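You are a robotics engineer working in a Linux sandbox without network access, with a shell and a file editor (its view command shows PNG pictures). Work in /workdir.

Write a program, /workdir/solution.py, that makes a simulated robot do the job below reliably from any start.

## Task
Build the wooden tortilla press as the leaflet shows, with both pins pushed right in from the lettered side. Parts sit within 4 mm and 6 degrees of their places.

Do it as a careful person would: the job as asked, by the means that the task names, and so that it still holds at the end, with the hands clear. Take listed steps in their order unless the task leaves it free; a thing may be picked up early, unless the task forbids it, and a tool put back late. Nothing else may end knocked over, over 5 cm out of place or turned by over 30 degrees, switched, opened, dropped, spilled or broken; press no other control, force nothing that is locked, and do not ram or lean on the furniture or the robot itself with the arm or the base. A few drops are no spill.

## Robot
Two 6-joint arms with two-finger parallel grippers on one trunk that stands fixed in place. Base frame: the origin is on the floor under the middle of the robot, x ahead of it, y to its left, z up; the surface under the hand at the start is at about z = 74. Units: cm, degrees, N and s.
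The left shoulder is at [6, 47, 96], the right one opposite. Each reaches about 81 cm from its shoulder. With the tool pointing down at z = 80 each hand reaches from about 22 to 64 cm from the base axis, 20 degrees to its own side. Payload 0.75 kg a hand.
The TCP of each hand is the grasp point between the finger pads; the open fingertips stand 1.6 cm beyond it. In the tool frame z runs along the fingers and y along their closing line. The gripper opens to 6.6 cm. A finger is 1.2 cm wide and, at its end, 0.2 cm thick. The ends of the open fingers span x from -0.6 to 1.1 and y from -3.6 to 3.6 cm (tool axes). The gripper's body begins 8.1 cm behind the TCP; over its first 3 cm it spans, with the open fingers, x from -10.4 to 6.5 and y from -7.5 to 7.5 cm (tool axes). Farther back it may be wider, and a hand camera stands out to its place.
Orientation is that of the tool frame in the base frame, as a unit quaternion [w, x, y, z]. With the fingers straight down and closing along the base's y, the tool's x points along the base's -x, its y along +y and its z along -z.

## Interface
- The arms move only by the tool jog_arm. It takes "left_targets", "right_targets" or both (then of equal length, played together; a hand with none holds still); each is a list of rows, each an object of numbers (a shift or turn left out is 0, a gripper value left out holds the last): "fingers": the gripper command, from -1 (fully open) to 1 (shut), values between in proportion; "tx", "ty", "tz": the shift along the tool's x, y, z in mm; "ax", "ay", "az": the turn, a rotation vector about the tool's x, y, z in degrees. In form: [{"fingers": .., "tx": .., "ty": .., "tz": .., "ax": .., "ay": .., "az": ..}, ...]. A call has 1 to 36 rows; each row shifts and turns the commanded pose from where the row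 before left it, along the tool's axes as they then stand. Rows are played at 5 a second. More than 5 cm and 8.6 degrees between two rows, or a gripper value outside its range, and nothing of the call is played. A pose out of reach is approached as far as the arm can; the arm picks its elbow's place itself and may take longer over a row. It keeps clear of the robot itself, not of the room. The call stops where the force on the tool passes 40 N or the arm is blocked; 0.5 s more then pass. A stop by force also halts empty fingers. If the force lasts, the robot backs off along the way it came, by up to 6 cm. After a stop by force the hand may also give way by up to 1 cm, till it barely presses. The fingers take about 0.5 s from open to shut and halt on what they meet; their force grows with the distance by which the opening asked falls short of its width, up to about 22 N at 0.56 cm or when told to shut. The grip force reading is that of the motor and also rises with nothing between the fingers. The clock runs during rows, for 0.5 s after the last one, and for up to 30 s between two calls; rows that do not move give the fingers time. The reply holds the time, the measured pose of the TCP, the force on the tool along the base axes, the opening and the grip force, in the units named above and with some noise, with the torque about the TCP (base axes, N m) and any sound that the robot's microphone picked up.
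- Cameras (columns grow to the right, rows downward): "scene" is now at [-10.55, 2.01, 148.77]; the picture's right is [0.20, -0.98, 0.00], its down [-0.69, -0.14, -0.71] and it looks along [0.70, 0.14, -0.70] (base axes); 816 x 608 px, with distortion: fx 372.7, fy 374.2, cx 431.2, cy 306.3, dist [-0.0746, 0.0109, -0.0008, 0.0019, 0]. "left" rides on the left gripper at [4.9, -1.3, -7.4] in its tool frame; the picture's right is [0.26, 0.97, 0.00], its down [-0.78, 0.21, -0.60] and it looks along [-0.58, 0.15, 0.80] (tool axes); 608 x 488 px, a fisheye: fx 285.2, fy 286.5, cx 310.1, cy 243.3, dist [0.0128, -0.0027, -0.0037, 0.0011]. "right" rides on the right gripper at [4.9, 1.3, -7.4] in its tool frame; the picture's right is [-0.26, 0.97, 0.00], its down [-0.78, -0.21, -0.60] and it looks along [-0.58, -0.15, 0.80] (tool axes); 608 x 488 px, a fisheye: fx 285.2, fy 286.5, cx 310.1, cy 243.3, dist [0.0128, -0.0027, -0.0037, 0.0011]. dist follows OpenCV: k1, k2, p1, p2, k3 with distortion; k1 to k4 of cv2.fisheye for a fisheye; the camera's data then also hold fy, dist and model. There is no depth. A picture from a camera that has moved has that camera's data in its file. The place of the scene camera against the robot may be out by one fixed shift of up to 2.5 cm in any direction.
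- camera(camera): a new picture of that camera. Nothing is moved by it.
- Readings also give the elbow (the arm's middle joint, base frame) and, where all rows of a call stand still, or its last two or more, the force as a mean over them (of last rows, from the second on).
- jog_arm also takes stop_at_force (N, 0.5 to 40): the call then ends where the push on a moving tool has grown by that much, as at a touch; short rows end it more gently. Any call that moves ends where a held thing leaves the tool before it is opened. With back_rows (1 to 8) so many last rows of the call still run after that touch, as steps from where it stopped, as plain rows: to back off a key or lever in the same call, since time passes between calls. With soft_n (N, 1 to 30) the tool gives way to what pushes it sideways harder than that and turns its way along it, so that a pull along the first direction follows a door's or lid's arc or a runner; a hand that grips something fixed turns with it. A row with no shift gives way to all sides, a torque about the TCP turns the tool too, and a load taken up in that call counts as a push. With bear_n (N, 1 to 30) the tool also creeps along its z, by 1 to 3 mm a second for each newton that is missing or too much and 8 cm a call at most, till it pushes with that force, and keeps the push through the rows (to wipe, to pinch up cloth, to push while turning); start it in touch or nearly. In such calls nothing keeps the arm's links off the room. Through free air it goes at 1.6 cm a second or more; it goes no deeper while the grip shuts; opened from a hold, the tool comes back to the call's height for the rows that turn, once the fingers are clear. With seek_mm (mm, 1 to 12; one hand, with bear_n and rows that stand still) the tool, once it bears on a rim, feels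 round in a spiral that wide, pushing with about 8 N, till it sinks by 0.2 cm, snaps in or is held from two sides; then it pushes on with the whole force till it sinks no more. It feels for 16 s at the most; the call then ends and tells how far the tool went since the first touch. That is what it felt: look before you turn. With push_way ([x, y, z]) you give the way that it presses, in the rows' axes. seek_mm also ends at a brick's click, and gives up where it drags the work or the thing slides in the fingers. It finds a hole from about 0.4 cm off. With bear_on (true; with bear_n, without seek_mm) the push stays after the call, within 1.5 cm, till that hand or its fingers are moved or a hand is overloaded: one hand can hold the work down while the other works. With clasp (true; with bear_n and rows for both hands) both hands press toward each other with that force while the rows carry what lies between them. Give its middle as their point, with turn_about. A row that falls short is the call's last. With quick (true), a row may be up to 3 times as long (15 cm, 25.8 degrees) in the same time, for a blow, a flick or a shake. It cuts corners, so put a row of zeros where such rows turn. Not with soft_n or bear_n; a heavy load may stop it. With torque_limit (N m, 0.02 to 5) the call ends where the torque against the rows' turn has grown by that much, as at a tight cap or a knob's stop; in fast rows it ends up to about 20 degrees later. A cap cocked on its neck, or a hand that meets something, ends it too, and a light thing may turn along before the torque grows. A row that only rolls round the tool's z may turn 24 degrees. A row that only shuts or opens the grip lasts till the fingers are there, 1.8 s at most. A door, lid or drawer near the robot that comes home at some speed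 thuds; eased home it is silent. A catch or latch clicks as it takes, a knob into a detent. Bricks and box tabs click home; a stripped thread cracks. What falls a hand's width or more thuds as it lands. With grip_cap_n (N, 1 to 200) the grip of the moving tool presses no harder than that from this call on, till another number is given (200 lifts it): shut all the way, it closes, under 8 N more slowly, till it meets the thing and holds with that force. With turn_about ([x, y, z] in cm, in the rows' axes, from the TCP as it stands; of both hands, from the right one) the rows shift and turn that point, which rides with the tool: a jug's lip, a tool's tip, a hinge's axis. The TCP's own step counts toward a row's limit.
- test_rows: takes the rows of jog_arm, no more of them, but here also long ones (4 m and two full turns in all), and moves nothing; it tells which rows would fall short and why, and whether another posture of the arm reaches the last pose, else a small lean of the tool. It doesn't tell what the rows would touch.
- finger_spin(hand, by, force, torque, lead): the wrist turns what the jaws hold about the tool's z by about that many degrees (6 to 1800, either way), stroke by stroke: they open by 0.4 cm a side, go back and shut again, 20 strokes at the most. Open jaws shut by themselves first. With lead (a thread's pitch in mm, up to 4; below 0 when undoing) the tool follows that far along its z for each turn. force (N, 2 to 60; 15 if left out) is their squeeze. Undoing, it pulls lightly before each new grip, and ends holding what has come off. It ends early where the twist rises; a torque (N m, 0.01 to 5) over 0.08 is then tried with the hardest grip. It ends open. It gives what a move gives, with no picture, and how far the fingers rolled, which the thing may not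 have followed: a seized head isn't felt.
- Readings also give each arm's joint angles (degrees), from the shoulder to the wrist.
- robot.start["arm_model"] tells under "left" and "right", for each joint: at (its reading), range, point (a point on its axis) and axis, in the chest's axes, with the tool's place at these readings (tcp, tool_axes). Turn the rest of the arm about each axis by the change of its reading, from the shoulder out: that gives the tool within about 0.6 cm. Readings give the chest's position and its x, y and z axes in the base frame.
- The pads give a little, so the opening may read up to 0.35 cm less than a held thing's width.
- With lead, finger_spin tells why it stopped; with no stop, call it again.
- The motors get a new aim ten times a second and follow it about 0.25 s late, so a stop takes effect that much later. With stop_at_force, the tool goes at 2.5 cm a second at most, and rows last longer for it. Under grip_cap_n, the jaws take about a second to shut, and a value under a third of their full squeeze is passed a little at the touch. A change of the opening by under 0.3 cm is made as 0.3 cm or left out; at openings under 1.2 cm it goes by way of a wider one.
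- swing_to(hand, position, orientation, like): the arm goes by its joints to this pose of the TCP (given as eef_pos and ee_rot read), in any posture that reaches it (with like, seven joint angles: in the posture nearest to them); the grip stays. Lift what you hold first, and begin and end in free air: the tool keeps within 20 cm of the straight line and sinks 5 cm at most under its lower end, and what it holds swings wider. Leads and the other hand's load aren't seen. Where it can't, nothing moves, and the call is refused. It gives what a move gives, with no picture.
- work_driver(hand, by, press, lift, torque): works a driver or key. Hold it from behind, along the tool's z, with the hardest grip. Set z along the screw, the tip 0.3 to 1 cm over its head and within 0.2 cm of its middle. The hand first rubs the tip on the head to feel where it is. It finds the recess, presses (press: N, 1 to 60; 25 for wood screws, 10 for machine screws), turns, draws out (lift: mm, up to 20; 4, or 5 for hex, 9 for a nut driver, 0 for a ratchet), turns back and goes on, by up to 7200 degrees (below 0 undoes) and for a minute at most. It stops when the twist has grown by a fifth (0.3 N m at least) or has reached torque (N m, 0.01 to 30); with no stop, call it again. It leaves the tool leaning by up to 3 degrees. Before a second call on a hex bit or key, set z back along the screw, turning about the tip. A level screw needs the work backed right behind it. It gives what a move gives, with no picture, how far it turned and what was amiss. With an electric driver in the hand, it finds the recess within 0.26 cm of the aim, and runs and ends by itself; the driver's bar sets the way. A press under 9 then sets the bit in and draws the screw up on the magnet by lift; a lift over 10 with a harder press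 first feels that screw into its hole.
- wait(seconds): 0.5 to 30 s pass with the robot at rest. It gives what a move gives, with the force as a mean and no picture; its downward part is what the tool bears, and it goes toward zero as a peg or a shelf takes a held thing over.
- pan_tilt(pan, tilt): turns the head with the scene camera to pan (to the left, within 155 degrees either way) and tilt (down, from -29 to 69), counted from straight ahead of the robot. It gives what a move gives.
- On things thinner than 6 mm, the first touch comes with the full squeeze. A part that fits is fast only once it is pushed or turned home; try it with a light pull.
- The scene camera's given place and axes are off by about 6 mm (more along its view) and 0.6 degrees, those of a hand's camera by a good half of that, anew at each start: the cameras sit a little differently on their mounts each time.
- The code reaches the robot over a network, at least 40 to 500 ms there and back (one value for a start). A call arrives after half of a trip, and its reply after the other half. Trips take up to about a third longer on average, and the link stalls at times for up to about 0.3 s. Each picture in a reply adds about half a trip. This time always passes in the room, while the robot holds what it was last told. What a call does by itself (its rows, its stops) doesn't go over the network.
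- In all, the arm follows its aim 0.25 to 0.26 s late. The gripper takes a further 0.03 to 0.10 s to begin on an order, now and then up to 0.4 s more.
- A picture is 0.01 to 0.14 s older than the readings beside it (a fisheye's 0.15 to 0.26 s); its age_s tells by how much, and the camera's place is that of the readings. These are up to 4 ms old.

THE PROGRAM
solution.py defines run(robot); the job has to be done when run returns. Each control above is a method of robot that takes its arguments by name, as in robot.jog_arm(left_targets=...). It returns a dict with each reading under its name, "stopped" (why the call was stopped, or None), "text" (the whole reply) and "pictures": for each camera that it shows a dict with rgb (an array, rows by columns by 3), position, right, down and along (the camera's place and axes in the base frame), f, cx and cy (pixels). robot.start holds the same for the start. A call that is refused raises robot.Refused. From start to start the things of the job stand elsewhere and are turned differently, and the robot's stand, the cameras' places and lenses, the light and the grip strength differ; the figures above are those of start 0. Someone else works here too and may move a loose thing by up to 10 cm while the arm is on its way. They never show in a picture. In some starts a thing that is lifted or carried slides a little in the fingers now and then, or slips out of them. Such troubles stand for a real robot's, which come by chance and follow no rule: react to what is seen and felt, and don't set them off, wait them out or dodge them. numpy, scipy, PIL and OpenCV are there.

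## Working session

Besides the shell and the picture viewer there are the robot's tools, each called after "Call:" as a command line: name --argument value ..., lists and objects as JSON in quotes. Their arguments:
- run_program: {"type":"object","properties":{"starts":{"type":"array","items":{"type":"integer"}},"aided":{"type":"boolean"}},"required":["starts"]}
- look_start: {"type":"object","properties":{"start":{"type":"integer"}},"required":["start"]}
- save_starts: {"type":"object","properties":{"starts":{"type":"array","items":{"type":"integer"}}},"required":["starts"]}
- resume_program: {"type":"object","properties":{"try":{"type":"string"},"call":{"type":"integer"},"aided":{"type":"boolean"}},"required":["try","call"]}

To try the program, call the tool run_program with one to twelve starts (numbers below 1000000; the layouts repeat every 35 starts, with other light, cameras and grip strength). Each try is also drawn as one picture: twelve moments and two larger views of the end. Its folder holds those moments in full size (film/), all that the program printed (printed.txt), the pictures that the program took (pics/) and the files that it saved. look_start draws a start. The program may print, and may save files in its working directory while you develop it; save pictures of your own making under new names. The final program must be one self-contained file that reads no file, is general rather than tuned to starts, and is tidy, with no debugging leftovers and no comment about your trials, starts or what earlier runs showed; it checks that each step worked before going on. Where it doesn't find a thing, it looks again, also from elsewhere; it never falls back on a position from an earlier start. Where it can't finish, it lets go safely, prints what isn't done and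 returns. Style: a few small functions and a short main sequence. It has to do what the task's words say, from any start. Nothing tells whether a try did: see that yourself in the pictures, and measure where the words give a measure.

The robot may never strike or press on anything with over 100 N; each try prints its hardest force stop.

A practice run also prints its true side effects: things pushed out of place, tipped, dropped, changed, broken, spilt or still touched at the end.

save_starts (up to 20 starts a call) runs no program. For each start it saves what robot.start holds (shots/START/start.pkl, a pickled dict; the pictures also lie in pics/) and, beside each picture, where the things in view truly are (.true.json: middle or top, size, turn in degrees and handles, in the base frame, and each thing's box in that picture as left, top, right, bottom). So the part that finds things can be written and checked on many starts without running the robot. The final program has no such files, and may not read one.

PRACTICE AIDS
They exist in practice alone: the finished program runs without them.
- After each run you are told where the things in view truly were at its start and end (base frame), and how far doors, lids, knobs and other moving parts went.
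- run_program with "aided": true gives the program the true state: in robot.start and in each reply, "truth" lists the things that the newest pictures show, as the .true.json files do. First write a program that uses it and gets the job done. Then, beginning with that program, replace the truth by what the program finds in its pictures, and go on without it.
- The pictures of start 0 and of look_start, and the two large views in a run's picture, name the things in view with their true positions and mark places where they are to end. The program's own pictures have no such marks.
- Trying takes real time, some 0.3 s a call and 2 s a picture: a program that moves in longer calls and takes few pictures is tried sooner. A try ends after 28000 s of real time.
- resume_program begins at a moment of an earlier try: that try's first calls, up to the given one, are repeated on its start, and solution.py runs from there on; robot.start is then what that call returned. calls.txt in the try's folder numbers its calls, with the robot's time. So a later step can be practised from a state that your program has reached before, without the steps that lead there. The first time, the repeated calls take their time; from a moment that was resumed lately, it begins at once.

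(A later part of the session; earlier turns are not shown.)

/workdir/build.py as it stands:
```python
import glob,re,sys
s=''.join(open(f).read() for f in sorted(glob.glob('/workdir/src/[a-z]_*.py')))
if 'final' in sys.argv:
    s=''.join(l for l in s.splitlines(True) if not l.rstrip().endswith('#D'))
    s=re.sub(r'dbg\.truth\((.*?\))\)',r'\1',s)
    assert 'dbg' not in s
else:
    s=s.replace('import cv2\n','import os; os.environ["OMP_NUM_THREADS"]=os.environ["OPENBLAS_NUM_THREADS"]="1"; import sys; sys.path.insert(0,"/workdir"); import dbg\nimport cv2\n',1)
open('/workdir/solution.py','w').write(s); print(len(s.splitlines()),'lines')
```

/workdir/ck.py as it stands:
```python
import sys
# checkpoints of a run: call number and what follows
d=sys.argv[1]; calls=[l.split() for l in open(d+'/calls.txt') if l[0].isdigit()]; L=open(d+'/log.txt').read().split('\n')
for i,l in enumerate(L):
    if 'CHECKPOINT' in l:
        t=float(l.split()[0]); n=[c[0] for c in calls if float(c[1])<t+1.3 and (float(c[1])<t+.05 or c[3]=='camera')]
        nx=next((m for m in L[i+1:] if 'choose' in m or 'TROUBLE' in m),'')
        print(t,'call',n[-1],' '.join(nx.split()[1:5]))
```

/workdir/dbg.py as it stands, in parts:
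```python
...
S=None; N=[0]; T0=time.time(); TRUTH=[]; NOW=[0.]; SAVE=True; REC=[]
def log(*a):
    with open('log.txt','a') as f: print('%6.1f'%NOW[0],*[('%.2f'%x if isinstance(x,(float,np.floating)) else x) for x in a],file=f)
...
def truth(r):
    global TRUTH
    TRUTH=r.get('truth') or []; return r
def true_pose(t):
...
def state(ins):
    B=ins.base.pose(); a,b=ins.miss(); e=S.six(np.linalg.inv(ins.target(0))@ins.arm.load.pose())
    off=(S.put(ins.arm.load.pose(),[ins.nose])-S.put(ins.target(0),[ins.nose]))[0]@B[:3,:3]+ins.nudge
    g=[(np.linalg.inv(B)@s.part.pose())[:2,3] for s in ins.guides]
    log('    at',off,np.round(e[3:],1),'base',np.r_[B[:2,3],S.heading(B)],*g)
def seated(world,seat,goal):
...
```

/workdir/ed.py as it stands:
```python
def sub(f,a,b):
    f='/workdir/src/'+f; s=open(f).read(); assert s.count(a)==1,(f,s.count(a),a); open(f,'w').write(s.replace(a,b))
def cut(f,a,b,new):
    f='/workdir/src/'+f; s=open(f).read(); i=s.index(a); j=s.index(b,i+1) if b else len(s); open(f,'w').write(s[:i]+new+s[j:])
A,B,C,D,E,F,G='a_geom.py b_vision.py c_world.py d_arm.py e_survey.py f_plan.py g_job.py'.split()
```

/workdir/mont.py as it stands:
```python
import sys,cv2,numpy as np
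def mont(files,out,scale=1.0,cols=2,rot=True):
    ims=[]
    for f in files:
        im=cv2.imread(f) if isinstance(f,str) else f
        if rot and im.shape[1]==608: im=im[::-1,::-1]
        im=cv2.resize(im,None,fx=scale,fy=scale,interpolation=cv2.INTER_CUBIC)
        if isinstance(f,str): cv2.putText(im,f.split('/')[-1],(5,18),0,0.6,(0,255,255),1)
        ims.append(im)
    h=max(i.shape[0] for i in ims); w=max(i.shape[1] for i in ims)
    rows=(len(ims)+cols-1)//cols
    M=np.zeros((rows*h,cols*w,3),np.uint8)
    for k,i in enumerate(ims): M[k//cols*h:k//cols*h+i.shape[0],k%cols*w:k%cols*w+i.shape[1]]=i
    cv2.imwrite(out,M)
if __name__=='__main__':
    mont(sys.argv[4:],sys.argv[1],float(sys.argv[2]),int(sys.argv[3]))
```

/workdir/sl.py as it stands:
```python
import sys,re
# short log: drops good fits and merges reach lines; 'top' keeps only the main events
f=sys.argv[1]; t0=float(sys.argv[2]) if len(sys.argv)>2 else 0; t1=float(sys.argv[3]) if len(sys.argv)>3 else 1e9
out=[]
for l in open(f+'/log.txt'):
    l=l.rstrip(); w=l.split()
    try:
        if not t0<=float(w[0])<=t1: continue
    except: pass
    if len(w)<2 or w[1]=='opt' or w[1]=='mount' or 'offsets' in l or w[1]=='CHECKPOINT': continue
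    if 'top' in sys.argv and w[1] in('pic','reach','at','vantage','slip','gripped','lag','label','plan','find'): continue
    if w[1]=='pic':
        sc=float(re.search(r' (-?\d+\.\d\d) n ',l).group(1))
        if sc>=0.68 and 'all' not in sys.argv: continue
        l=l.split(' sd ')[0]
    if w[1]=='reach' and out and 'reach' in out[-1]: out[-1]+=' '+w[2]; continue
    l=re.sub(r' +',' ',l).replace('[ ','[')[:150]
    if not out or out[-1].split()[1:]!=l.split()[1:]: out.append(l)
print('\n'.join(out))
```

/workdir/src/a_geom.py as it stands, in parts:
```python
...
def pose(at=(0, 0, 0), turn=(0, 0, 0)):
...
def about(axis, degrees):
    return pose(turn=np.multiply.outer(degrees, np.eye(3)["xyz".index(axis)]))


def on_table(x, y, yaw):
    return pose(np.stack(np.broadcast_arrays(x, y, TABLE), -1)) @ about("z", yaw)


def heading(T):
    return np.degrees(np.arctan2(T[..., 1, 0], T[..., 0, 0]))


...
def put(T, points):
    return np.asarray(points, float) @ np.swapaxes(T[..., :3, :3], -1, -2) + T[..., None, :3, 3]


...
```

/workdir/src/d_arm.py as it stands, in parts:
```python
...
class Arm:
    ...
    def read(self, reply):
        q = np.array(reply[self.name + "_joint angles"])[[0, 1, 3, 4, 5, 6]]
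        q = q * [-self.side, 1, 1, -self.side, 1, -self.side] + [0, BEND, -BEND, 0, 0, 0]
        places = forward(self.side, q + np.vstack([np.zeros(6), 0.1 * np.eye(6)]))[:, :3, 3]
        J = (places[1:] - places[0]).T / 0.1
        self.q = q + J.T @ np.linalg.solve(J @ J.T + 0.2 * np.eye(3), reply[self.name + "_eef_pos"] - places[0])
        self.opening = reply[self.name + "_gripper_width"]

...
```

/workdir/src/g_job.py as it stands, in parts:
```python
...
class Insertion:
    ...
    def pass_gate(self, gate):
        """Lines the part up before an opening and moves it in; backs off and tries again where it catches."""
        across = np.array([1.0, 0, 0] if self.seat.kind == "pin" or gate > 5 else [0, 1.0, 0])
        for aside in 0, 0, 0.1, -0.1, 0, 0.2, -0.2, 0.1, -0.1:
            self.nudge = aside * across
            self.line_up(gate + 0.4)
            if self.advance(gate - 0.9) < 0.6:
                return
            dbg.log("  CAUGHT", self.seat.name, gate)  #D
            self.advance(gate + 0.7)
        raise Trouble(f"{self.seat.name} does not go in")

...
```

View /workdir/tmp/v.jpg

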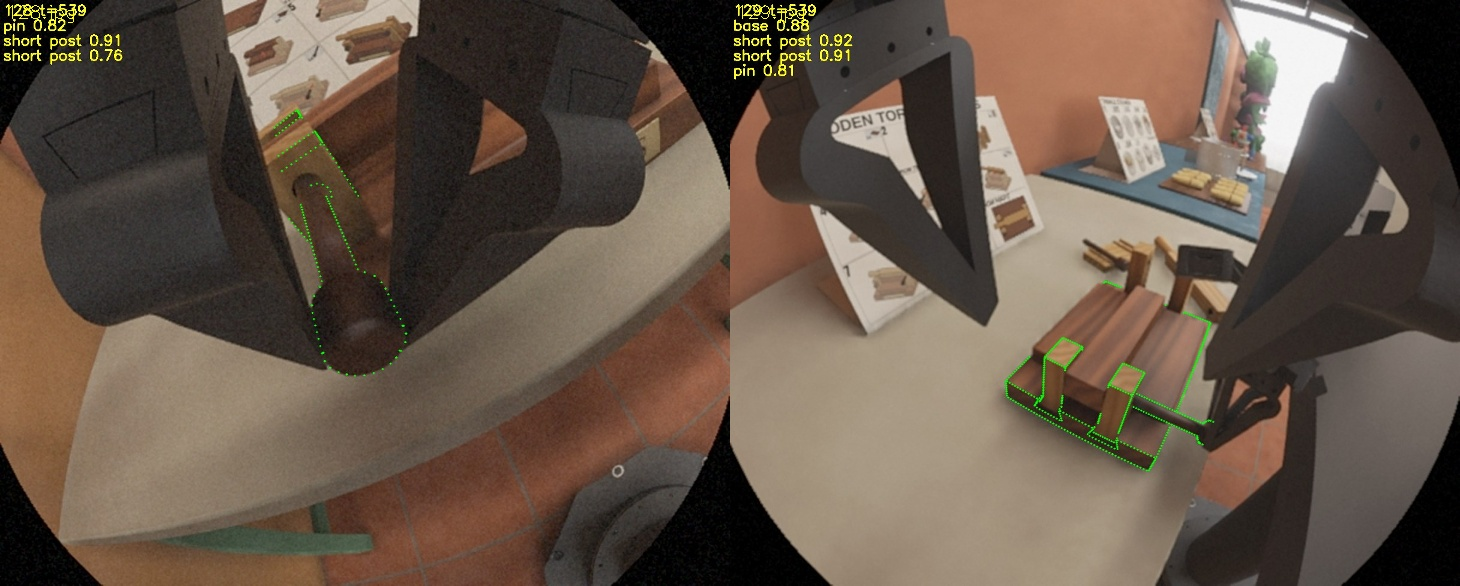

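```bash
cd /workdir; python3 sl.py runs/018_start53 0 2000 top | cut -c1-110 | uniq | grep -v -E "mount|CAUGHT lever" | head -40; echo; python3 sl.py runs/018_start54 0 2000 | grep -E "label|TROUBLE|choose|drag|hop|SEATED|SOUND|find l" | cut -c1-120 | head -32
```

```text
 35.9 TROUBLE the base is not where it was
 93.8 hop tall post right [41.97 -7.28] [37.97 -19.28]
 136.9 hop short post left [42.43 24.04] [42.43 28.04]
 174.2 drag base left [10.21 0. 3.1 -23.49 0. 178.46] [48.19 7.52 170.31] [42.19 5.52 -84.69] 8
 210.2 drag base left [-10.2 0. 3.2 0. -0. 0. ] [43.21 5.98 -88.79] [41.21 1.98 -73.79] 3
 239.5 choose short post 1 0.00 left [59.35 49.35 74.01] [0.4 0. 6.2 0. -0. 0. ] [-9.8 3.15 1.2 0. 0. 0. ]
 299.1 SEATED short post 1 [-0.17 -0.05 0.02] [-0.1 0.3 1.4]
 304.2 choose short post 2 0.00 left [42.45 28.01 73.99] [0.4 0. 6.2 0. -0. 0. ] [-9.8 -3.15 1.2 0. 0. 0. ]
 346.6 SEATED short post 2 [-0.09 0.01 0.01] [0.2 0.2 1.9]
 351.8 choose tall post 1 0.08 right [38.11 -19.41 74. ] [0.39 0. 9.07 0. -10. 0. ] [9.8 3.15 1.2 -0. -0. 180.
 402.0 SEATED tall post 1 [1.36 0.08 0.01] [-0.6 0.9 -4.1]
 407.9 choose tall post 1 0.52 right [48.95 -5.35 75.39] [0.36 0. 9.17 0. -25. 0. ] [9.8 3.15 1.2 0. 0. 180. ]
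 448.8 SEATED tall post 1 [1.26 -0.02 0. ] [-0.6 0.1 -0.2]
 455.7 choose tall post 1 0.02 right [45.11 -6.74 75.35] [0.4 0. 9.03 0. -5. 0. ] [9.8 3.15 1.2 -0. 0. 180. ]
 492.4 SEATED tall post 1 [0.02 0.03 0.01] [-0.1 0. 0. ]
 498.1 choose tall post 2 0.66 right [59.69 -7.92 74.01] [-0.35 0. 9.2 46.59 -0. 173.87] [9.8 -3.15 1.2 -0. -0
 532.0 CAUGHT tall post 2 3.80
 546.4 SEATED tall post 2 [0.12 0.02 0. ] [0.3 -0.1 -0.2]
 551.8 drag plate left [3.62 0. 4.44 31.26 -0. 177.27] [67.41 34.47 179.33] [47.41 34.47 -165.67] 11
 588.6 choose plate 0.34 left [47.39 34.53 73.99] [-1.08 0. 4.16 -31.26 0. 177.27] [0. 0. 2.8 -0. -0. 0. ]
 658.5 SEATED plate [0. -0.06 0.01] [-0.3 0.4 -0.3]
 671.7 choose pin 1 0.87 right [48.5 -17.02 76.16] [-1.01 0. 0.8 0. -15. 0. ] [-9.8 -4.25 6.5 11.77 11.77 89.4
 753.7 SEATED pin 1 [-0.08 0.14 -0.02] [0. 0.3 1.2]
 765.4 drag lever right [9.6 0. 2. 0. -0. 180. ] [66.09 -34.81 -169.97] [64.09 -34.81 -139.97] 3
 795.0 choose lever 0.19 right [64.34 -35.02 73.99] [2.28 0. 1.86 0. 20. 0. ] [-1.55 0. 8. 0. 0. 0. ]
 965.4 TROUBLE lever does not go in
 969.0 TROUBLE lever is not in
 983.7 STOPPED stopped in row 4 (right hand): the force on the tool passed its limit at 40 N (the readings are
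1000.1 choose tall post 2 1.50 right [38.8 -6.71 75.39] [0. 0.4 9.03 3.93 -3.93 89.94] [9.8 -3.15 1.2 -0. -0. 
1031.9 STOPPED stopped in row 7 (right hand): the held thing left the tool; the commanded pose is now the meas
1031.9 TROUBLE the right arm was stopped: stopped in row 7 (right hand): the held thing left the tool; the com
1036.8 SEATED tall post 2 [0.49 0. 0. ] [0. 0.1 -0. ]
1042.5 choose tall post 2 0.51 right [38.34 -5.35 75.4 ] [0.4 0. 9. 0. -0. 0. ] [9.8 -3.15 1.2 0. 0. 180. ]
1076.5 SEATED tall post 2 [-0.01 0.05 0.02] [-0. 0.5 -0.3]
1082.0 choose lever 0.15 right [62.86 -37.63 74. ] [2.29 0. 1.9 0. 15. 0. ] [-1.55 0. 8. 0. 0. 0. ]
1270.3 SEATED lever [-0.03 0.22 2.59] [-0. -0. -0.]
1282.5 choose lever 0.01 left [38.88 5.68 85.33] [2.3 0. 2. 0. -0. 0. ] [-1.55 0. 8. 0. 0. 0. ]
1290.6 TROUBLE the base is not where it was
1433.4 choose lever 0.04 left [45.77 7.03 84.58] [2.29 0. 2.07 0. -10. 0. ] [-1.55 0. 8. 0. 0. 0. ]
1446.4 TROUBLE the base is not where it was

 9.3 find leaflet 0.57 next 0.43 at [75.7 14.8 87.2] up 1.0 yaw -8 err None
 9.3 find lever 0.96 next 0.78 at [72.9 -22.9 75.3] up 1.0 yaw 103 err [2.59 -0.55 -0. 0.3 ]
 43.5 label 1 0.18 0.50
 51.4 TROUBLE can't tell the lettered side
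 89.9 label 1 0.14 0.52
 102.8 hop tall post right [34.92 -1.64] [34.92 -21.64]
 138.1 drag base right [-10.21 0. 3.3 0. -15. 0. ] [49.81 -3.66 82.92] [37.81 0.34 -22.08] 8
 178.8 choose short post 1 0.00 left [41.45 21.63 73.99] [0.4 0. 6.2 0. -0. 0. ] [-9.8 3.15 1.2 0. 0. 0. ]
 219.1 SEATED short post 1 [-0. 0.03 -0.01] [-0. -0.2 -0.1]
 224.1 TROUBLE the tall post can't be moved to a better place
 236.5 choose short post 2 0.00 left [49.24 19.28 74.03] [-0.4 0. 6.2 0. -0. 180. ] [-9.8 -3.15 1.2 -0. -0. -180. ]
 269.3 SEATED short post 2 [-0.06 -0.11 0. ] [0.6 -0. 0.7]
 274.7 choose tall post 1 1.51 right [34.99 -21.75 73.99] [0. 0.36 8.83 -19.61 19.61 88.44] [9.8 3.15 1.2 0. 0. 180. ]
 361.6 SEATED tall post 1 [0.07 0.04 -0.01] [0. -0. 0.3]
 368.2 TROUBLE the tall post can't be moved to a better place
```

```bash
cd /workdir; python3 sl.py runs/018_start57 0 2000 top | cut -c1-150 | tail -8; echo;  python3 sl.py runs/018_start58 0 200 | cut -c1-120 | grep -v find | head -30; echo; python3 sl.py runs/018_start56 0 110 | cut -c1-120 | head -30
```

```text
 554.9 SEATED pin 1 [-0.02 -0.91 -0.03] [-0. 0.2 0.5]
 567.9 choose pin 1 0.50 left [34.43 13.63 80.56] [-1. 0.35 0.61 -30. -0. 0. ] [-9.8 -4.25 6.5 23.51 23.51 87.75]
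 612.2 SEATED pin 1 [-0.13 0.17 -0.01] [-0. 0.2 0.5]
 623.1 drag lever right [-3.6 0. 2. 0. -0. 0. ] [59.59 -39.94 -2.36] [49.59 -39.94 -2.36] 6
 654.4 choose lever 0.18 right [49.69 -40.19 73.99] [2.29 0. 1.9 0. 15. 0. ] [-1.55 0. 8. 0. 0. 0. ]
 689.7 STOPPED stopped in row 24 (left hand): the arm was blocked (hand on the other arm); the commanded pose is now the measured one [0.4, -10.9, -0.
 689.7 TROUBLE the left arm was stopped: stopped in row 24 (left hand): the arm was blocked (hand on the other arm); the commanded pose is now the mea
 692.4 TROUBLE the right arm did not get there

 0.0 left mount 0.88 [0.76 0.09 -0.75 -0.05 0.01 0.03]
 0.0 right mount 0.91 [-0.2 -0.07 0.31 0.05 -0. -0.04]
 9.8 vantage left [31.99 11.25 91.83 -0. -35. -0. ]
 28.9 vantage left [31.21 33.41 90.41 3.01 -22.87 14.8 ]
 41.5 vantage left [48.09 18.04 91.83 -36.45 -21.05 -115.62]
 48.4 vantage left [43.25 45.01 91.83 -27.41 -27.41 -86.94]
 54.3 pic 4 pin 0.67 n 65 e [0.79 0.08 0.01 -0.01 -0. -1.85]
 54.3 vantage left [44.72 -1.62 85.83 -0. -35. -0. ]
 65.1 label 1 0.43 0.54
 65.1 vantage left [53.35 7.14 85.84 -22.86 -29.8 -72.51]
 78.4 vantage right [46.15 -4.17 85.6 -0. -35. -0. ]
 85.1 pic 7 pin 0.48 n 107 e [-0.7 0.08 -0.21 0.37 0.14 0.94]
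 85.1 pic 7 pin 0.67 n 107 e [0.05 3.35 -0.16 0.3 -0.01 3.05]
 85.1 label 1 0.36 0.54
 85.1 vantage right [55.85 -11.71 85.61 27.41 -27.41 86.94]
 99.0 plan base here inf best 1.66 onward 2.98
 99.0 hop tall post right [36.23 -3.69] [52.23 -23.69]
 117.8 reach 0.10 0.16 0.08
 122.6 gripped tall post 2.14 2.20
 135.4 reach 0.06
 141.8 hop tall post right [33.33 3.71] [29.33 -20.29]
 153.4 reach 0.32 0.12 0.05
 158.2 gripped tall post 2.14 2.20
 169.1 reach 0.23 0.12
 177.1 plan base here inf best 1.66 onward 2.64
 177.1 drag base left [-10.95 0. 3. -46.59 0. 173.87] [54.52 -3.1 -88.94] [38.52 0.9 -88.94] 9
 198.0 reach 0.21 0.11

 0.0 left mount 0.94 [0.06 -0.4 -0.08 -0.02 -0.01 0.01]
 0.0 right mount 0.84 [-0.22 -0.02 -0.26 0.06 -0.01 -0.06]
 8.7 find base 0.92 next 0.43 at [47.5 7.6 75.4] up 1.0 yaw -148 err [1.21 1.7 0.03 -0.34]
 8.7 find leaflet 0.62 next 0.47 at [87.3 0.3 87.3] up 1.0 yaw -2 err None
 8.7 find pin rest 0.84 next 0.55 at [42. -22.3 74.8] up 1.0 yaw -101 err [-0.1 2.07 0.05 -0.64]
 8.7 find plate 0.92 next 0.77 at [62.9 37.9 76.6] up 1.0 yaw -165 err [0.79 1.88 0.01 -0.44]
 8.7 find lever 0.91 next 0.68 at [68.2 -18.1 75.3] up 1.0 yaw 97 err [0.13 1.55 -0. -0.08]
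 8.7 find tall post 0.95 next 0.65 at [41.2 -10.7 79. ] up 1.0 yaw -133 err [0.16 1.51 0.05 1.07]
 8.7 find short post 0.94 next 0.80 at [65.5 14.8 77.6] up 1.0 yaw -55 err [0.43 1.41 0.05 -2.47]
 8.7 find pin 0.92 next 0.63 at [42.6 -19.7 76.2] up 1.0 yaw -10 err [0.12 1.44 -0. -0.19]
 8.7 find tall post 0.73 next 0.73 at [63.1 -12.8 75.4] up -0.0 yaw 79 err [3.59 0.69 -3.65 -1.73]
 8.7 find short post 0.91 next 0.74 at [45.2 30.4 77.7] up 1.0 yaw -75 err [0.53 1.58 0.05 5.07]
 8.7 find pin 0.89 next 0.59 at [41.5 -26. 76.2] up 1.0 yaw -10 err [0.06 1.38 -0. -0.39]
 8.7 vantage left [33.07 10.94 91.78 -0. -35. -0. ]
 27.0 find tall post 0.63 next 0.44 at [62.6 -16.3 75.3] up -0.0 yaw 56 err [3.13 -2.84 -3.65 -24.79]
 27.0 vantage left [32.21 35.94 90.13 -0. -23. -0. ]
 32.4 find tall post 0.34 next 0.26 at [80.8 64.3 79.1] up 1.0 yaw -95 err [21.26 77.78 0.06 3.63]
 36.4 vantage left [42.94 18.93 91.78 -27.41 -27.41 -86.94]
 42.0 find tall post 0.93 next 0.65 at [59.9 -14.4 79. ] up 1.0 yaw 82 err [0.42 -0.89 0.05 1.06]
 42.0 vantage left [37.77 6.41 85.76 -0. -35. -0. ]
 51.2 vantage left [49.89 13.81 85.77 -31.94 -24.51 -101.31]
 59.8 pic 5 base 0.07 n 408 e [0.01 0.4 0.1 0.22 0.31 0.43]
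 59.8 pic 5 base 0.32 n 408 e [-4.99 -0.78 0. 1.01 0.67 3.05]
 59.8 TROUBLE the base is not where it was
 73.5 find base 0.90 next 0.31 at [46.9 13.9 75.4] up 1.0 yaw 34 err [0.43 -0.38 0. -0.58]
 73.5 vantage left [38. 14.86 85.78 -0. -35. -0. ]
 82.3 vantage left [50.08 22.23 85.78 -31.94 -24.51 -101.31]
 96.9 vantage right [39.78 8.26 86.01 9.16 -34.19 29.05]
 104.2 vantage right [45.96 5.21 86.01 22.86 -29.8 72.51]
 109.9 TROUBLE can't tell the lettered side
```

```bash
cd /workdir; python3 sl.py runs/018_start53 380 450 | cut -c1-130 | grep -v reach; python3 sl.py runs/018_start53 805 880 | cut -c1-130 | grep -v -E "reach|n [0-9]{1,2} e"
```

```text
 380.0 at [4.4 -0.05 -0.08] [-0.2 0.1 0. ] base [41.32 2.62 -74.16]
 382.7 at [4.36 -0.01 -0. ] [0.2 -0. 0.1] base [41.33 2.63 -74.21]
 384.9 at [3.01 0.04 -0.06] [0.1 0.1 -0.5] base [41.34 2.62 -74.17]
 387.3 at [1.69 0.03 -0.01] [0.6 1.2 -0.6] base [41.37 2.64 -74.02]
 389.8 at [1.54 0.06 0.02] [0.5 2.6 -2. ] base [41.54 2.8 -72.98]
 392.0 pic 59 tall post 0.67 n 150 e [-0.55 0.03 0.08 0.06 3.47 -0.06]
 392.0 at [1.46 0.06 0.11] [0.1 3.9 -1.4] base [41.65 3. -72.07]
 394.6 pic 60 tall post 0.66 n 148 e [-0.28 0.02 0.02 0.11 2.18 0.04]
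 394.6 at [1.25 0.1 0.09] [-0.4 2.7 -1.5] base [41.79 3.28 -70.77]
 397.0 at [1.39 0.06 0.11] [0.1 4.4 -1.3] base [41.9 3.49 -69.85]
 402.0 pic 62 tall post 0.67 n 145 e [0.03 -0.08 0.09 -1.05 1.28 -4.19]
 402.0 SEATED tall post 1 [1.36 0.08 0.01] [-0.6 0.9 -4.1]
 407.9 choose tall post 1 0.52 right [48.95 -5.35 75.39] [0.36 0. 9.17 0. -25. 0. ] [9.8 3.15 1.2 0. 0. 180. ]
 417.1 pic 64 tall post 0.64 n 146 e [-0.07 0.01 0.08 -0.63 -0.08 -0.97]
 419.5 pic 65 tall post 0.65 n 146 e [-0.07 0.02 0.08 -0.71 0.09 -0.85]
 428.8 gripped tall post 2.20 2.20
 428.8 at [1.64 -0. 0.55] [-1.7 2.5 -3.9] base [42.07 3.98 -69.35]
 432.2 at [1.6 -0. 0.49] [0.4 0.9 -0.8] base [42.12 4. -69.11]
 434.7 pic 69 tall post 0.66 n 149 e [-0.3 0.02 -0.07 0.08 2. 0.35]
 434.7 at [1.44 0.02 0.4 ] [-0.3 2. -1.1] base [42.3 4.23 -67.88]
 437.1 pic 70 tall post 0.66 n 149 e [-0.21 -0.03 -0.19 -0.07 1.72 -0.63]
 437.1 at [1.33 0.07 0.22] [-0.7 1.9 -1.8] base [42.46 4.49 -66.72]
 440.5 at [1.29 0.07 0.17] [-0.5 1.8 -1.8] base [42.6 4.74 -65.63]
 444.5 lag right [-1.2 -1.46 2.39 -0.46 -0.9 -0.95] F [-10.1 -11.3 3.8] q [36. 77. 17. 31. 82. -83.]
 444.5 at [1.26 0.07 0.15] [-0.6 1.7 -1.8] base [42.75 4.98 -64.67]
 448.8 pic 73 base 0.20 n 239 e [0.04 0.04 0.08 -0.46 0.15 0.16]
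 448.8 pic 73 tall post 0.31 n 145 e [-0.59 -0.29 0.06 -1.5 0.63 -4.95]
 448.8 pic 73 base 0.60 n 239 e [0.13 -1.24 0.03 -0.09 0.09 -6.62]
 448.8 SEATED tall post 1 [1.26 -0.02 0. ] [-0.6 0.1 -0.2]
 813.6 gripped lever 3.85 3.90
 822.4 vantage left [20.18 -4.97 95.55 -0. -50. -0. ]
 829.9 at [0.1 0.49 5.06] [-0.9 -0.4 0.4] base [40.51 3.43 -79.79] [9.84 3.09] [9.92 -3.07]
 836.2 at [0.02 0.2 4.12] [0. 0.1 0.4] base [40.5 3.52 -79.84] [9.8 3.09] [9.91 -3.02]
 841.9 at [0.03 0.17 3.91] [-0.3 -0.1 0.4] base [40.48 3.55 -79.83] [9.78 3.08] [9.91 -2.97]
 846.5 at [-0.06 0.11 3.96] [-0.1 -0. 0.1] base [40.48 3.56 -79.79] [9.76 3.08] [9.91 -2.94]
 849.6 at [-0.15 0.2 3.34] [-0.2 -2. 0.2] base [40.49 3.57 -79.7 ] [9.75 3.08] [9.91 -2.92]
 849.6 CAUGHT lever 3.30
 852.6 at [0.1 0.26 4.31] [-0.4 -1.8 0.1] base [40.48 3.56 -79.74] [9.74 3.08] [9.91 -2.89]
 858.6 at [-0.05 0.08 4.05] [-0.4 -0.3 0.1] base [40.49 3.57 -79.69] [9.73 3.08] [9.92 -2.89]
 861.1 at [-0.04 0.05 3.86] [-0.4 -0. 0.1] base [40.5 3.57 -79.68] [9.73 3.08] [9.93 -2.88]
 864.0 at [-0.16 0.14 3.37] [0.3 -3. -0.1] base [40.51 3.55 -79.77] [9.72 3.08] [9.93 -2.87]
 864.0 CAUGHT lever 3.30
 867.2 at [0.06 0.1 4.05] [0.2 -0.1 -0.3] base [40.51 3.55 -79.78] [9.72 3.09] [9.94 -2.85]
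 870.3 pic 187 lever 0.56 n 125 e [-0.04 0.02 -0.04 0.13 -0.24 -0.12]
 870.3 pic 188 lever 0.66 n 206 e [-0.03 -0.05 -0.16 -0.74 -0.23 0.09]
 870.3 at [-0.88 0.18 3.39] [0.4 -4.3 -0.5] base [40.53 3.55 -79.77] [9.72 3.09] [9.93 -2.87]
 870.3 CAUGHT lever 3.30
 874.4 pic 190 lever 0.65 n 173 e [-0.03 -0.05 -0.1 -0.39 -0.35 0.15]
 874.4 at [0.01 0.15 4.01] [-0.5 -0.8 -0.4] base [40.54 3.55 -79.82] [9.71 3.09] [9.93 -2.88]
 876.9 at [-0.01 -0.03 3.86] [-0.2 -0.2 -0.2] base [40.55 3.56 -79.76] [9.71 3.08] [9.93 -2.89]
 879.6 pic 194 lever 0.63 n 165 e [-0.05 -0.05 -0.18 -0.1 -1.29 0.36]
 879.6 at [-0.3 0. 3.28] [0.2 -1.8 -0.2] base [40.52 3.56 -79.87] [9.72 3.08] [9.91 -2.9 ]
 879.6 CAUGHT lever 3.30
```

```bash
cd /workdir; python3 sl.py runs/018_start58 198 330 | cut -c1-130 | grep -v reach | head -40
```

```text
 204.0 gripped base 3.94 3.90
 209.0 lag left [1.13 0.38 -0.65 -0.02 -0.3 -1.52] F [10.1 -4.5 -0.7] q [-31. 54. 77. -44. 39. -92.]
 209.0 slip [0.08 -0.06 0.01 -0.55 -0.03 0.19]
 213.1 lag left [1.27 0.28 -0.11 -1.32 -0.44 -0.28] F [8.8 -4.1 0.2] q [-36. 45. 96. -55. 30. -84.]
 213.1 slip [0.07 -0.07 -0. -0.65 0.27 0.32]
 218.8 plan base here 1.81 best 1.58 onward 1.81
 218.8 choose short post 1 0.00 left [40.69 16.67 73.95] [0.4 0. 6.2 0. -0. 0. ] [-9.8 3.15 1.2 0. 0. 0. ]
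 227.1 pic 25 short post 0.29 n 101 e [-0.24 -0.46 -0.08 -0.52 0.11 -0.18]
 227.1 pic 25 short post 0.59 n 101 e [-3.44 -0.44 -0.1 1.03 0.19 1.31]
 227.1 pic 25 short post 0.59 n 101 e [-3.43 -0.44 -0.11 1.05 0.11 1.36]
 227.1 TROUBLE the short post is not where it was
 241.4 find short post 0.73 next 0.00 at [35.9 15.4 75.6] up -0.0 yaw 58 err [0.24 0.15 -0. 42.58]
 241.4 vantage left [31.99 11.25 91.83 -0. -35. -0. ]
 250.1 find short post 0.67 next 0.43 at [36.1 15.1 75.4] up -0.1 yaw -72 err [0.4 -0.17 -0.24 -87.27]
 250.1 vantage left [31.21 33.41 90.41 3.01 -22.87 14.8 ]
 255.3 find short post 0.56 next 0.48 at [39.3 13.9 75.6] up 0.0 yaw -66 err [3.64 -1.41 0. -80.64]
 260.6 vantage left [43.25 20.01 91.83 -27.41 -27.41 -86.94]
 266.3 find short post 0.74 next 0.39 at [35.9 15.3 75.6] up 0.0 yaw -151 err [0.19 0.03 0.01 13.54]
 266.3 vantage left [43.25 45.01 91.83 -27.41 -27.41 -86.94]
 271.8 find short post 0.70 next 0.29 at [36. 15.4 75.6] up 0.0 yaw -151 err [0.31 0.1 0. 14.32]
 277.6 vantage right [33.39 -11.31 91.6 -0. -35. -0. ]
 284.0 find short post 0.39 next 0.27 at [75.3 -3.3 77.6] up 1.0 yaw -154 err [39.6 -18.6 2.05 10.84]
 284.0 vantage right [32.47 -33.8 89.89 -3.01 -22.87 -14.8 ]
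 289.4 find short post 0.23 next 0.16 at [46.1 -11. 75.6] up -0.0 yaw 125 err [10.44 -26.3 -0. -69.88]
 294.5 vantage right [43.31 -18.61 91.6 27.41 -27.41 86.94]
 300.2 find short post 0.91 next 0.47 at [35.9 15.4 75.6] up -0.0 yaw 29 err [0.25 0.07 -0. 14.08]
 300.2 plan base here 1.83 best 1.59 onward 1.83
 300.2 TROUBLE the short post can't be moved to a better place
 317.1 plan base here 1.81 best 1.57 onward 1.81
 317.1 TROUBLE the short post can't be moved to a better place
```

```bash
cd /workdir; python3 mont.py tmp/v.jpg 0.5 3 runs/018_start53/d/0{58,62}.jpg runs/018_start53/d/182.jpg runs/018_start53/d/181.jpg runs/018_start58/d/0{24,25}.jpg
```

```text
(no output)
```

View /workdir/tmp/v.jpg

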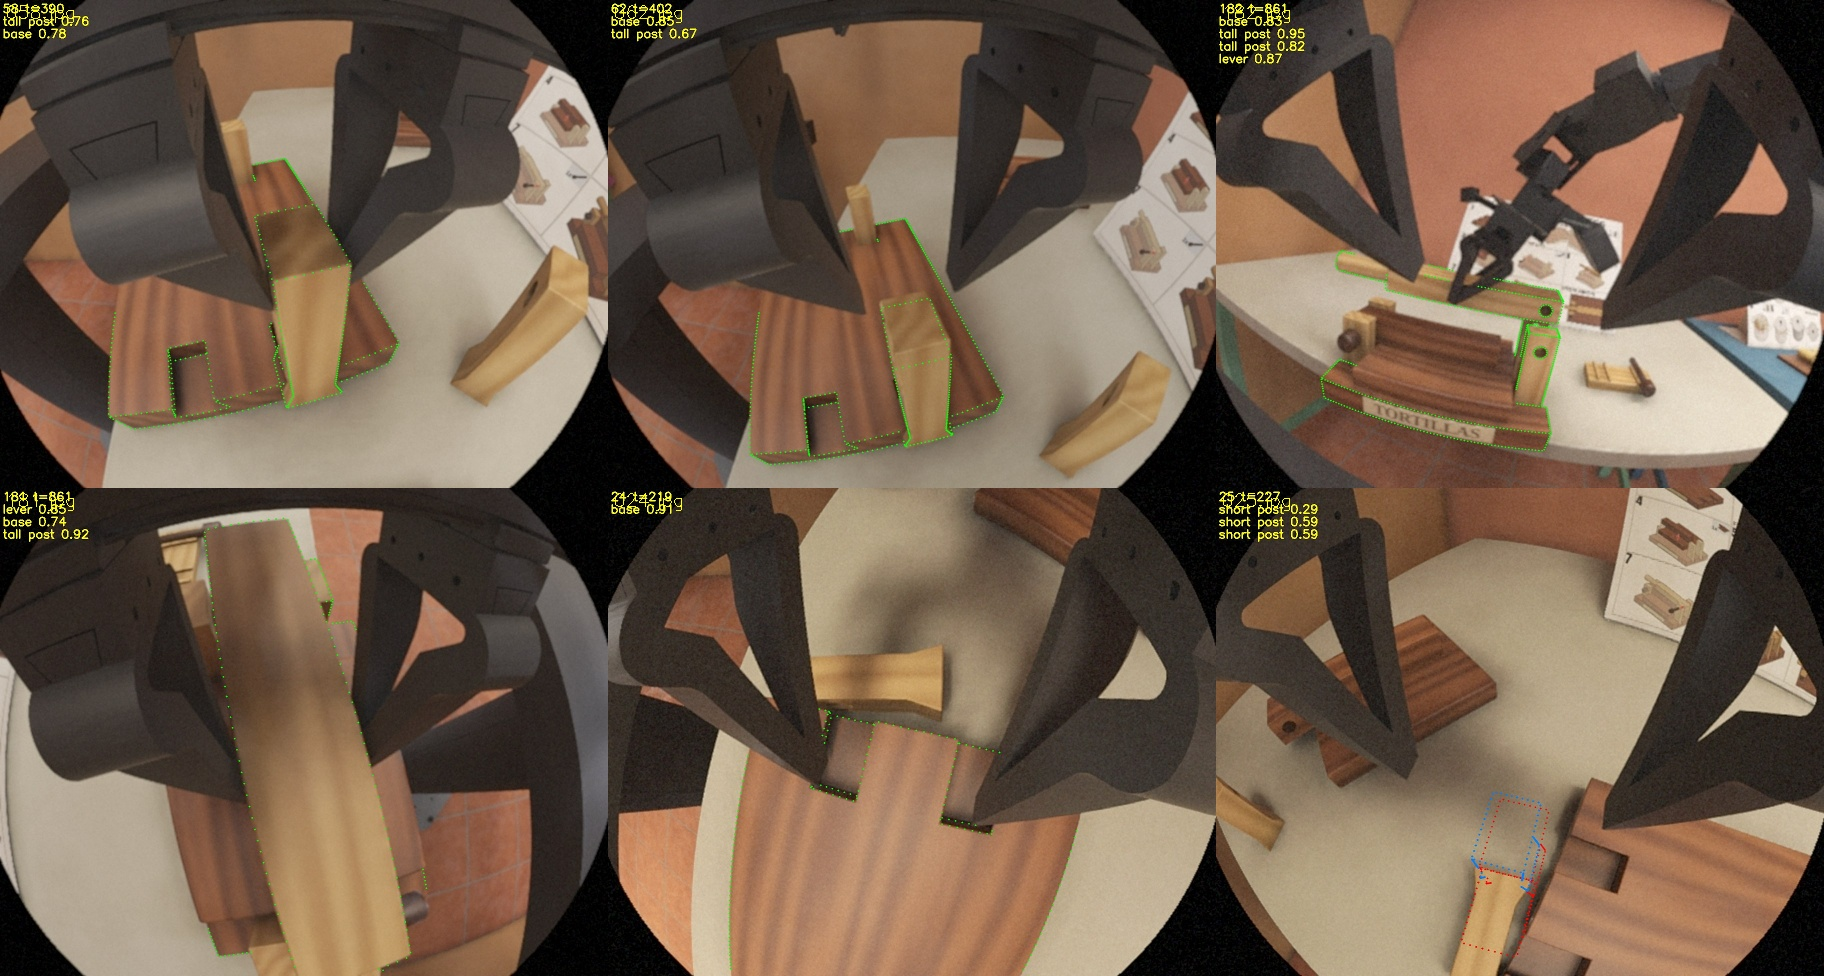

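```bash
cd /workdir; grep -B3 " label" runs/018_start54/log.txt | grep -E "label|base" | cut -c1-60; grep -h " label" runs/018_start*/log.txt | awk '{printf "%s(%s) ",$4,$5}'; echo; python3 sl.py runs/018_start54 100 240 | grep -v -E "reach|  at|slip" | cut -c1-130|head -20; python3 mont.py tmp/v.jpg 0.45 3 runs/018_start54/d/00{0,3}.jpg runs/018_start56/d/007.jpg
```

```text
  43.5       pic 3 base 0.89 n 395 e [-1.41  0.58 -0.38  0.4
  43.5   label 1 0.18 0.50
  89.9       pic 8 base 0.92 n 396 e [-0.09  0.03  0.01 -0.2
  89.9   label 1 0.14 0.52
0.50(0.54) 0.51(0.39) 0.07(0.49) -0.26(0.51) -0.11(0.32) 0.23(0.52) -0.04(0.35) -0.01(0.53) 0.79(0.45) 0.26(0.53) -0.19(0.34) 0.46(0.50) 0.44(0.57) -0.11(0.54) 0.18(0.50) 0.14(0.52) 0.02(0.54) 0.55(0.51) 0.46(0.52) -0.10(0.54) 0.43(0.54) 0.36(0.54) 
 102.8 plan base here inf best 1.73 onward 3.44
 102.8 hop tall post right [34.92 -1.64] [34.92 -21.64]
 122.5 gripped tall post 2.16 2.20
 124.5 pic 13 tall post 0.58 n 153 e [0. -0.06 -0.82 0.11 1.94 0.75]
 138.1 plan base here inf best 1.77 onward 3.04
 138.1 drag base right [-10.21 0. 3.3 0. -15. 0. ] [49.81 -3.66 82.92] [37.81 0.34 -22.08] 8
 153.4 gripped base 3.79 3.90
 173.2 lag right [0.28 0.14 0.3 0.34 -0.54 -1.4 ] F [-4.6 -12.5 0. ] q [72. 67. 46. -15. 70. 100.]
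 178.8 plan base here 2.24 best 1.60 onward 2.24
 178.8 choose short post 1 0.00 left [41.45 21.63 73.99] [0.4 0. 6.2 0. -0. 0. ] [-9.8 3.15 1.2 0. 0. 0. ]
 198.9 gripped short post 2.12 2.20
 205.2 at [-5.41 -0.24 -0.05] [-0. 0.6 0. ] base [37.7 0.81 -18.21]
 207.6 at [-4.41 -0. -0.02] [0.1 0.2 0.1] base [37.72 0.84 -18.34]
 209.5 at [-3.05 0.02 -0.01] [-0.1 -0.2 -0.1] base [37.69 0.81 -18.3 ]
 211.7 at [-1.42 0.05 0.04] [0.2 0. -0.3] base [37.71 0.84 -18.22]
 213.7 at [-0.13 0.04 -0.05] [-0.2 0.1 0.1] base [37.7 0.83 -18.19]
 215.1 at [-0.06 0.03 -0.07] [-0.4 0.3 0. ] base [37.7 0.84 -18.19]
 219.1 SEATED short post 1 [-0. 0.03 -0.01] [-0. -0.2 -0.1]
 224.1 pic 31 tall post 0.36 n 171 e [-0.15 0.06 -0.02 -0.08 0.02 0.36]
 224.1 pic 31 tall post 0.49 n 171 e [-3.12 -0.18 -0.01 0.57 -0.08 -1.06]
```

View /workdir/tmp/v.jpg

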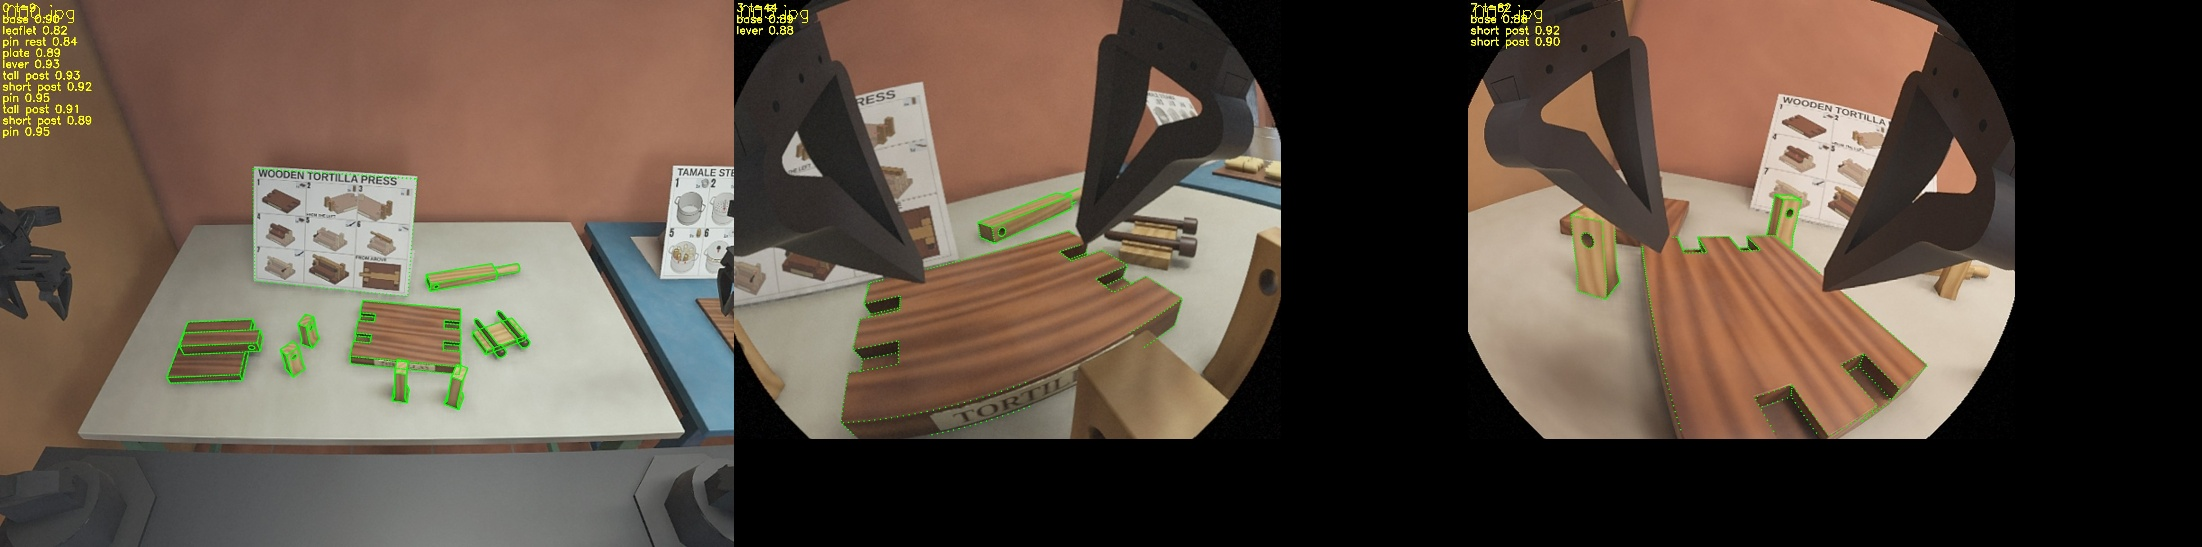

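```bash
cd /workdir; python3 ck.py runs/018_start50 | head -8; python3 ck.py runs/018_start53 | sed -n 8,16p; python3 - <<'E'
import json,glob
f=sorted(glob.glob('/workdir/shots/*/pics/*scene*.true.json'))[0]
d=json.load(open(f)); 
for t in (d if isinstance(d,list) else d.get('things',d)):
    if 'pin' in t['name'] or 'lever' in t['name'] or 'tall' in t['name']: print(t)
E
```

```text
{'name': 'tall wooden post', 'centre': [42.9, 6.0, 79.0], 'size': [3.2, 3.2, 10.1], 'yaw': -49.0, 'tilt': 0, 'foot_top_z': [74.0, 84.1], 'box': [443, 336, 462, 374]}
{'name': 'tall wooden post', 'centre': [30.1, -13.7, 79.0], 'size': [3.2, 3.2, 10.1], 'yaw': -94.0, 'tilt': 0, 'foot_top_z': [74.0, 84.1], 'box': [523, 398, 549, 437]}
{'name': 'wooden press lever', 'centre': [71.0, -20.8, 75.3], 'size': [25.9, 3.9, 2.6], 'yaw': 176.0, 'tilt': 0, 'foot_top_z': [74.0, 76.6], 'box': [548, 273, 566, 339]}
{'name': 'wooden pin', 'centre': [55.5, -1.8, 76.2], 'size': [2.2, 2.2, 11.3], 'yaw': -116.0, 'tilt': 90, 'foot_top_z': [74.9, 77.5], 'box': [474, 316, 501, 345]}
{'name': 'wooden pin', 'centre': [52.7, -7.5, 76.2], 'size': [2.2, 2.2, 11.3], 'yaw': -116.0, 'tilt': 90, 'foot_top_z': [74.9, 77.5], 'box': [496, 327, 521, 357]}
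{'name': 'pin rest', 'centre': [54.2, -4.8, 75.0], 'size': [11.0, 6.0, 2.1], 'yaw': -116.0, 'tilt': 0, 'foot_top_z': [74.0, 76.1], 'box': [476, 321, 523, 357]}Traceback (most recent call last):
  File "/workdir/ck.py", line 8, in <module>
    print(t,'call',n[-1],' '.join(nx.split()[1:5]))
                   ~^^^^
IndexError: list index out of range
Traceback (most recent call last):
  File "/workdir/ck.py", line 8, in <module>
    print(t,'call',n[-1],' '.join(nx.split()[1:5]))
                   ~^^^^
IndexError: list index out of range
```

```bash
cd /workdir; head -5 runs/018_start50/calls.txt | cut -c1-150; sed -i 's/print(t,.call.,n\[-1\]/print(t,"call",n[-1] if n else 0/' ck.py; python3 ck.py runs/018_start50 | head -9; python3 ck.py runs/018_start53 | sed -n 4,16p; grep -E "^(3[0-9][0-9]) " runs/018_start50/calls.txt | awk '$2>457 && $2<474' | cut -c1-100
```

```text
1 3.9 s jog_arm
2 4.7 s swing_to
3 8.9 s jog_arm
4 9.7 s swing_to
5 11.0 s pan_tilt
0.0 call 0 choose short post 1
50.8 call 19 choose short post 1
243.5 call 122 choose short post 2
288.7 call 151 choose tall post 1
335.5 call 189 choose tall post 2
379.7 call 216 choose plate 0.56 left
459.8 call 286 choose pin 1 0.98
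739.4 call 607 choose pin 1 0.00
773.0 call 626 choose pin 1 0.00
299.1 call 145 choose short post 2
346.6 call 178 choose tall post 1
402.0 call 216 choose tall post 1
448.8 call 245 choose tall post 1
492.4 call 274 choose tall post 2
546.4 call 308 choose plate 0.34 left
658.5 call 385 choose pin 1 0.87
753.7 call 455 choose lever 0.19 right
987.2 call 639 choose tall post 2
1036.8 call 662 choose tall post 2
1076.5 call 687 choose lever 0.15 right
1270.3 call 850 choose lever 0.01 left
1298.5 call 861 choose lever 0.04 left
```

```bash
cd /workdir; python3 - <<'E'
s=open('dbg.py').read()
s=s.replace("""    global TRUTH
    TRUTH=r.get('truth') or []; return r""","""    global TRUTH,PREV
    PREV=TRUTH; TRUTH=r.get('truth') or []; return r
PREV=[]
def true_rel(world,things):
    # true middles in the true base's frame, less the believed ones' seats
    al=TRUTH+PREV; b=[t for t in al if 'base' in t['name']]
    if not b: return ''
    B=S.on_table(b[0]['centre'][0],b[0]['centre'][1],b[0]['yaw'])
    if B[:3,0]@world.base.pose()[:3,0]<0: B=B@S.about('z',180)
    out=[]
    for th in things:
        m=S.put(th.pose(),[th.shape.middle])[0]; c=[t for t in al if th.kind.split()[0] in t['name'] and 'rest' not in t['name']]
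        if not c: continue
        t=min(c,key=lambda t:np.linalg.norm(m-t['centre']))
        if np.linalg.norm(m-t['centre'])>2.5: continue
        p=S.put(np.linalg.inv(B),[t['centre']])[0]; q=S.put(np.linalg.inv(world.base.pose()),[m])[0]
        out.append('%s %.2f %.2f %.2f (e %.2f %.2f %.2f) y%.0f t%s'%(th.kind[:2],*p,*(q-p),(t['yaw']-S.heading(B)+45)%90-45,t['tilt']))
    return ' | '.join(out)""")
s=s.replace("""    log('    at',off,""","""    log('    true',true_rel(ins.arm.world,[ins.arm.load]+[s.part for s in ins.arm.world.seats if s.part and s.part is not ins.arm.load and ins.seat.kind!='plate' and 'post' not in ins.seat.kind and (s.part in ins.posts or s.kind in('plate','lever'))]))
    log('    at',off,""")
open('dbg.py','w').write(s)
E
sed -i "s/'at','vantage'/'at','true','vantage'/" sl.py; python3 - <<'E'
from ed import *
sub(G,"""            dbg.log("  CAUGHT", self.seat.name, gate)  #D
""","""            dbg.log("  CAUGHT", self.seat.name, gate)  #D
            if aside: raise SystemExit  #D
""")
E
python3 build.py
```

```text
1511 lines
```

Call:
resume_program --try "018_start50" --call 286 --aided true

```text
start 50: the program ran to its end; ended at 593 s after 141 calls; force stops 0; side effects: press pin is still touched; picture: runs/019_start50/film.png
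truly, at the start (base frame, cm): wooden press base middle [52.0, 12.2, 75.4], turned 155.0 degrees; short wooden post middle [43.9, 30.9, 77.6], turned -72.0 degrees; short wooden post middle [35.8, 40.6, 77.6], turned -178.0 degrees; tall wooden post middle [38.0, -24.6, 79.0], turned -133.0 degrees; tall wooden post middle [32.4, -18.1, 79.0], turned 152.0 degrees; wooden press plate middle [51.9, 48.1, 76.6], turned -15.0 degrees; wooden press lever middle [46.7, -7.1, 75.3], turned -2.0 degrees; wooden pin middle [52.1, -15.6, 76.2], turned -110.0 degrees; wooden pin middle [50.0, -21.6, 76.2], turned -110.0 degrees; pin rest middle [51.2, -18.7, 75.0], turned -110.0 degrees
truly, at the end (base frame, cm): wooden press base middle [38.9, 5.2, 75.4], turned -89.0 degrees; short wooden post middle [35.6, 14.8, 78.9], turned 91.0 degrees; short wooden post middle [41.9, 15.0, 78.8], turned 91.0 degrees; tall wooden post middle [42.1, -4.6, 80.2], turned 91.0 degrees; tall wooden post middle [35.8, -4.7, 80.2], turned 91.0 degrees; wooden press plate middle [38.8, 6.9, 79.4], turned -89.0 degrees; wooden press lever middle [37.5, -21.4, 75.3], turned 134.0 degrees; wooden pin middle [52.1, -15.6, 76.2], turned -110.0 degrees; wooden pin middle [30.5, 14.5, 80.1], turned -87.0 degrees; pin rest middle [51.2, -18.7, 75.0], turned -110.0 degrees
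```

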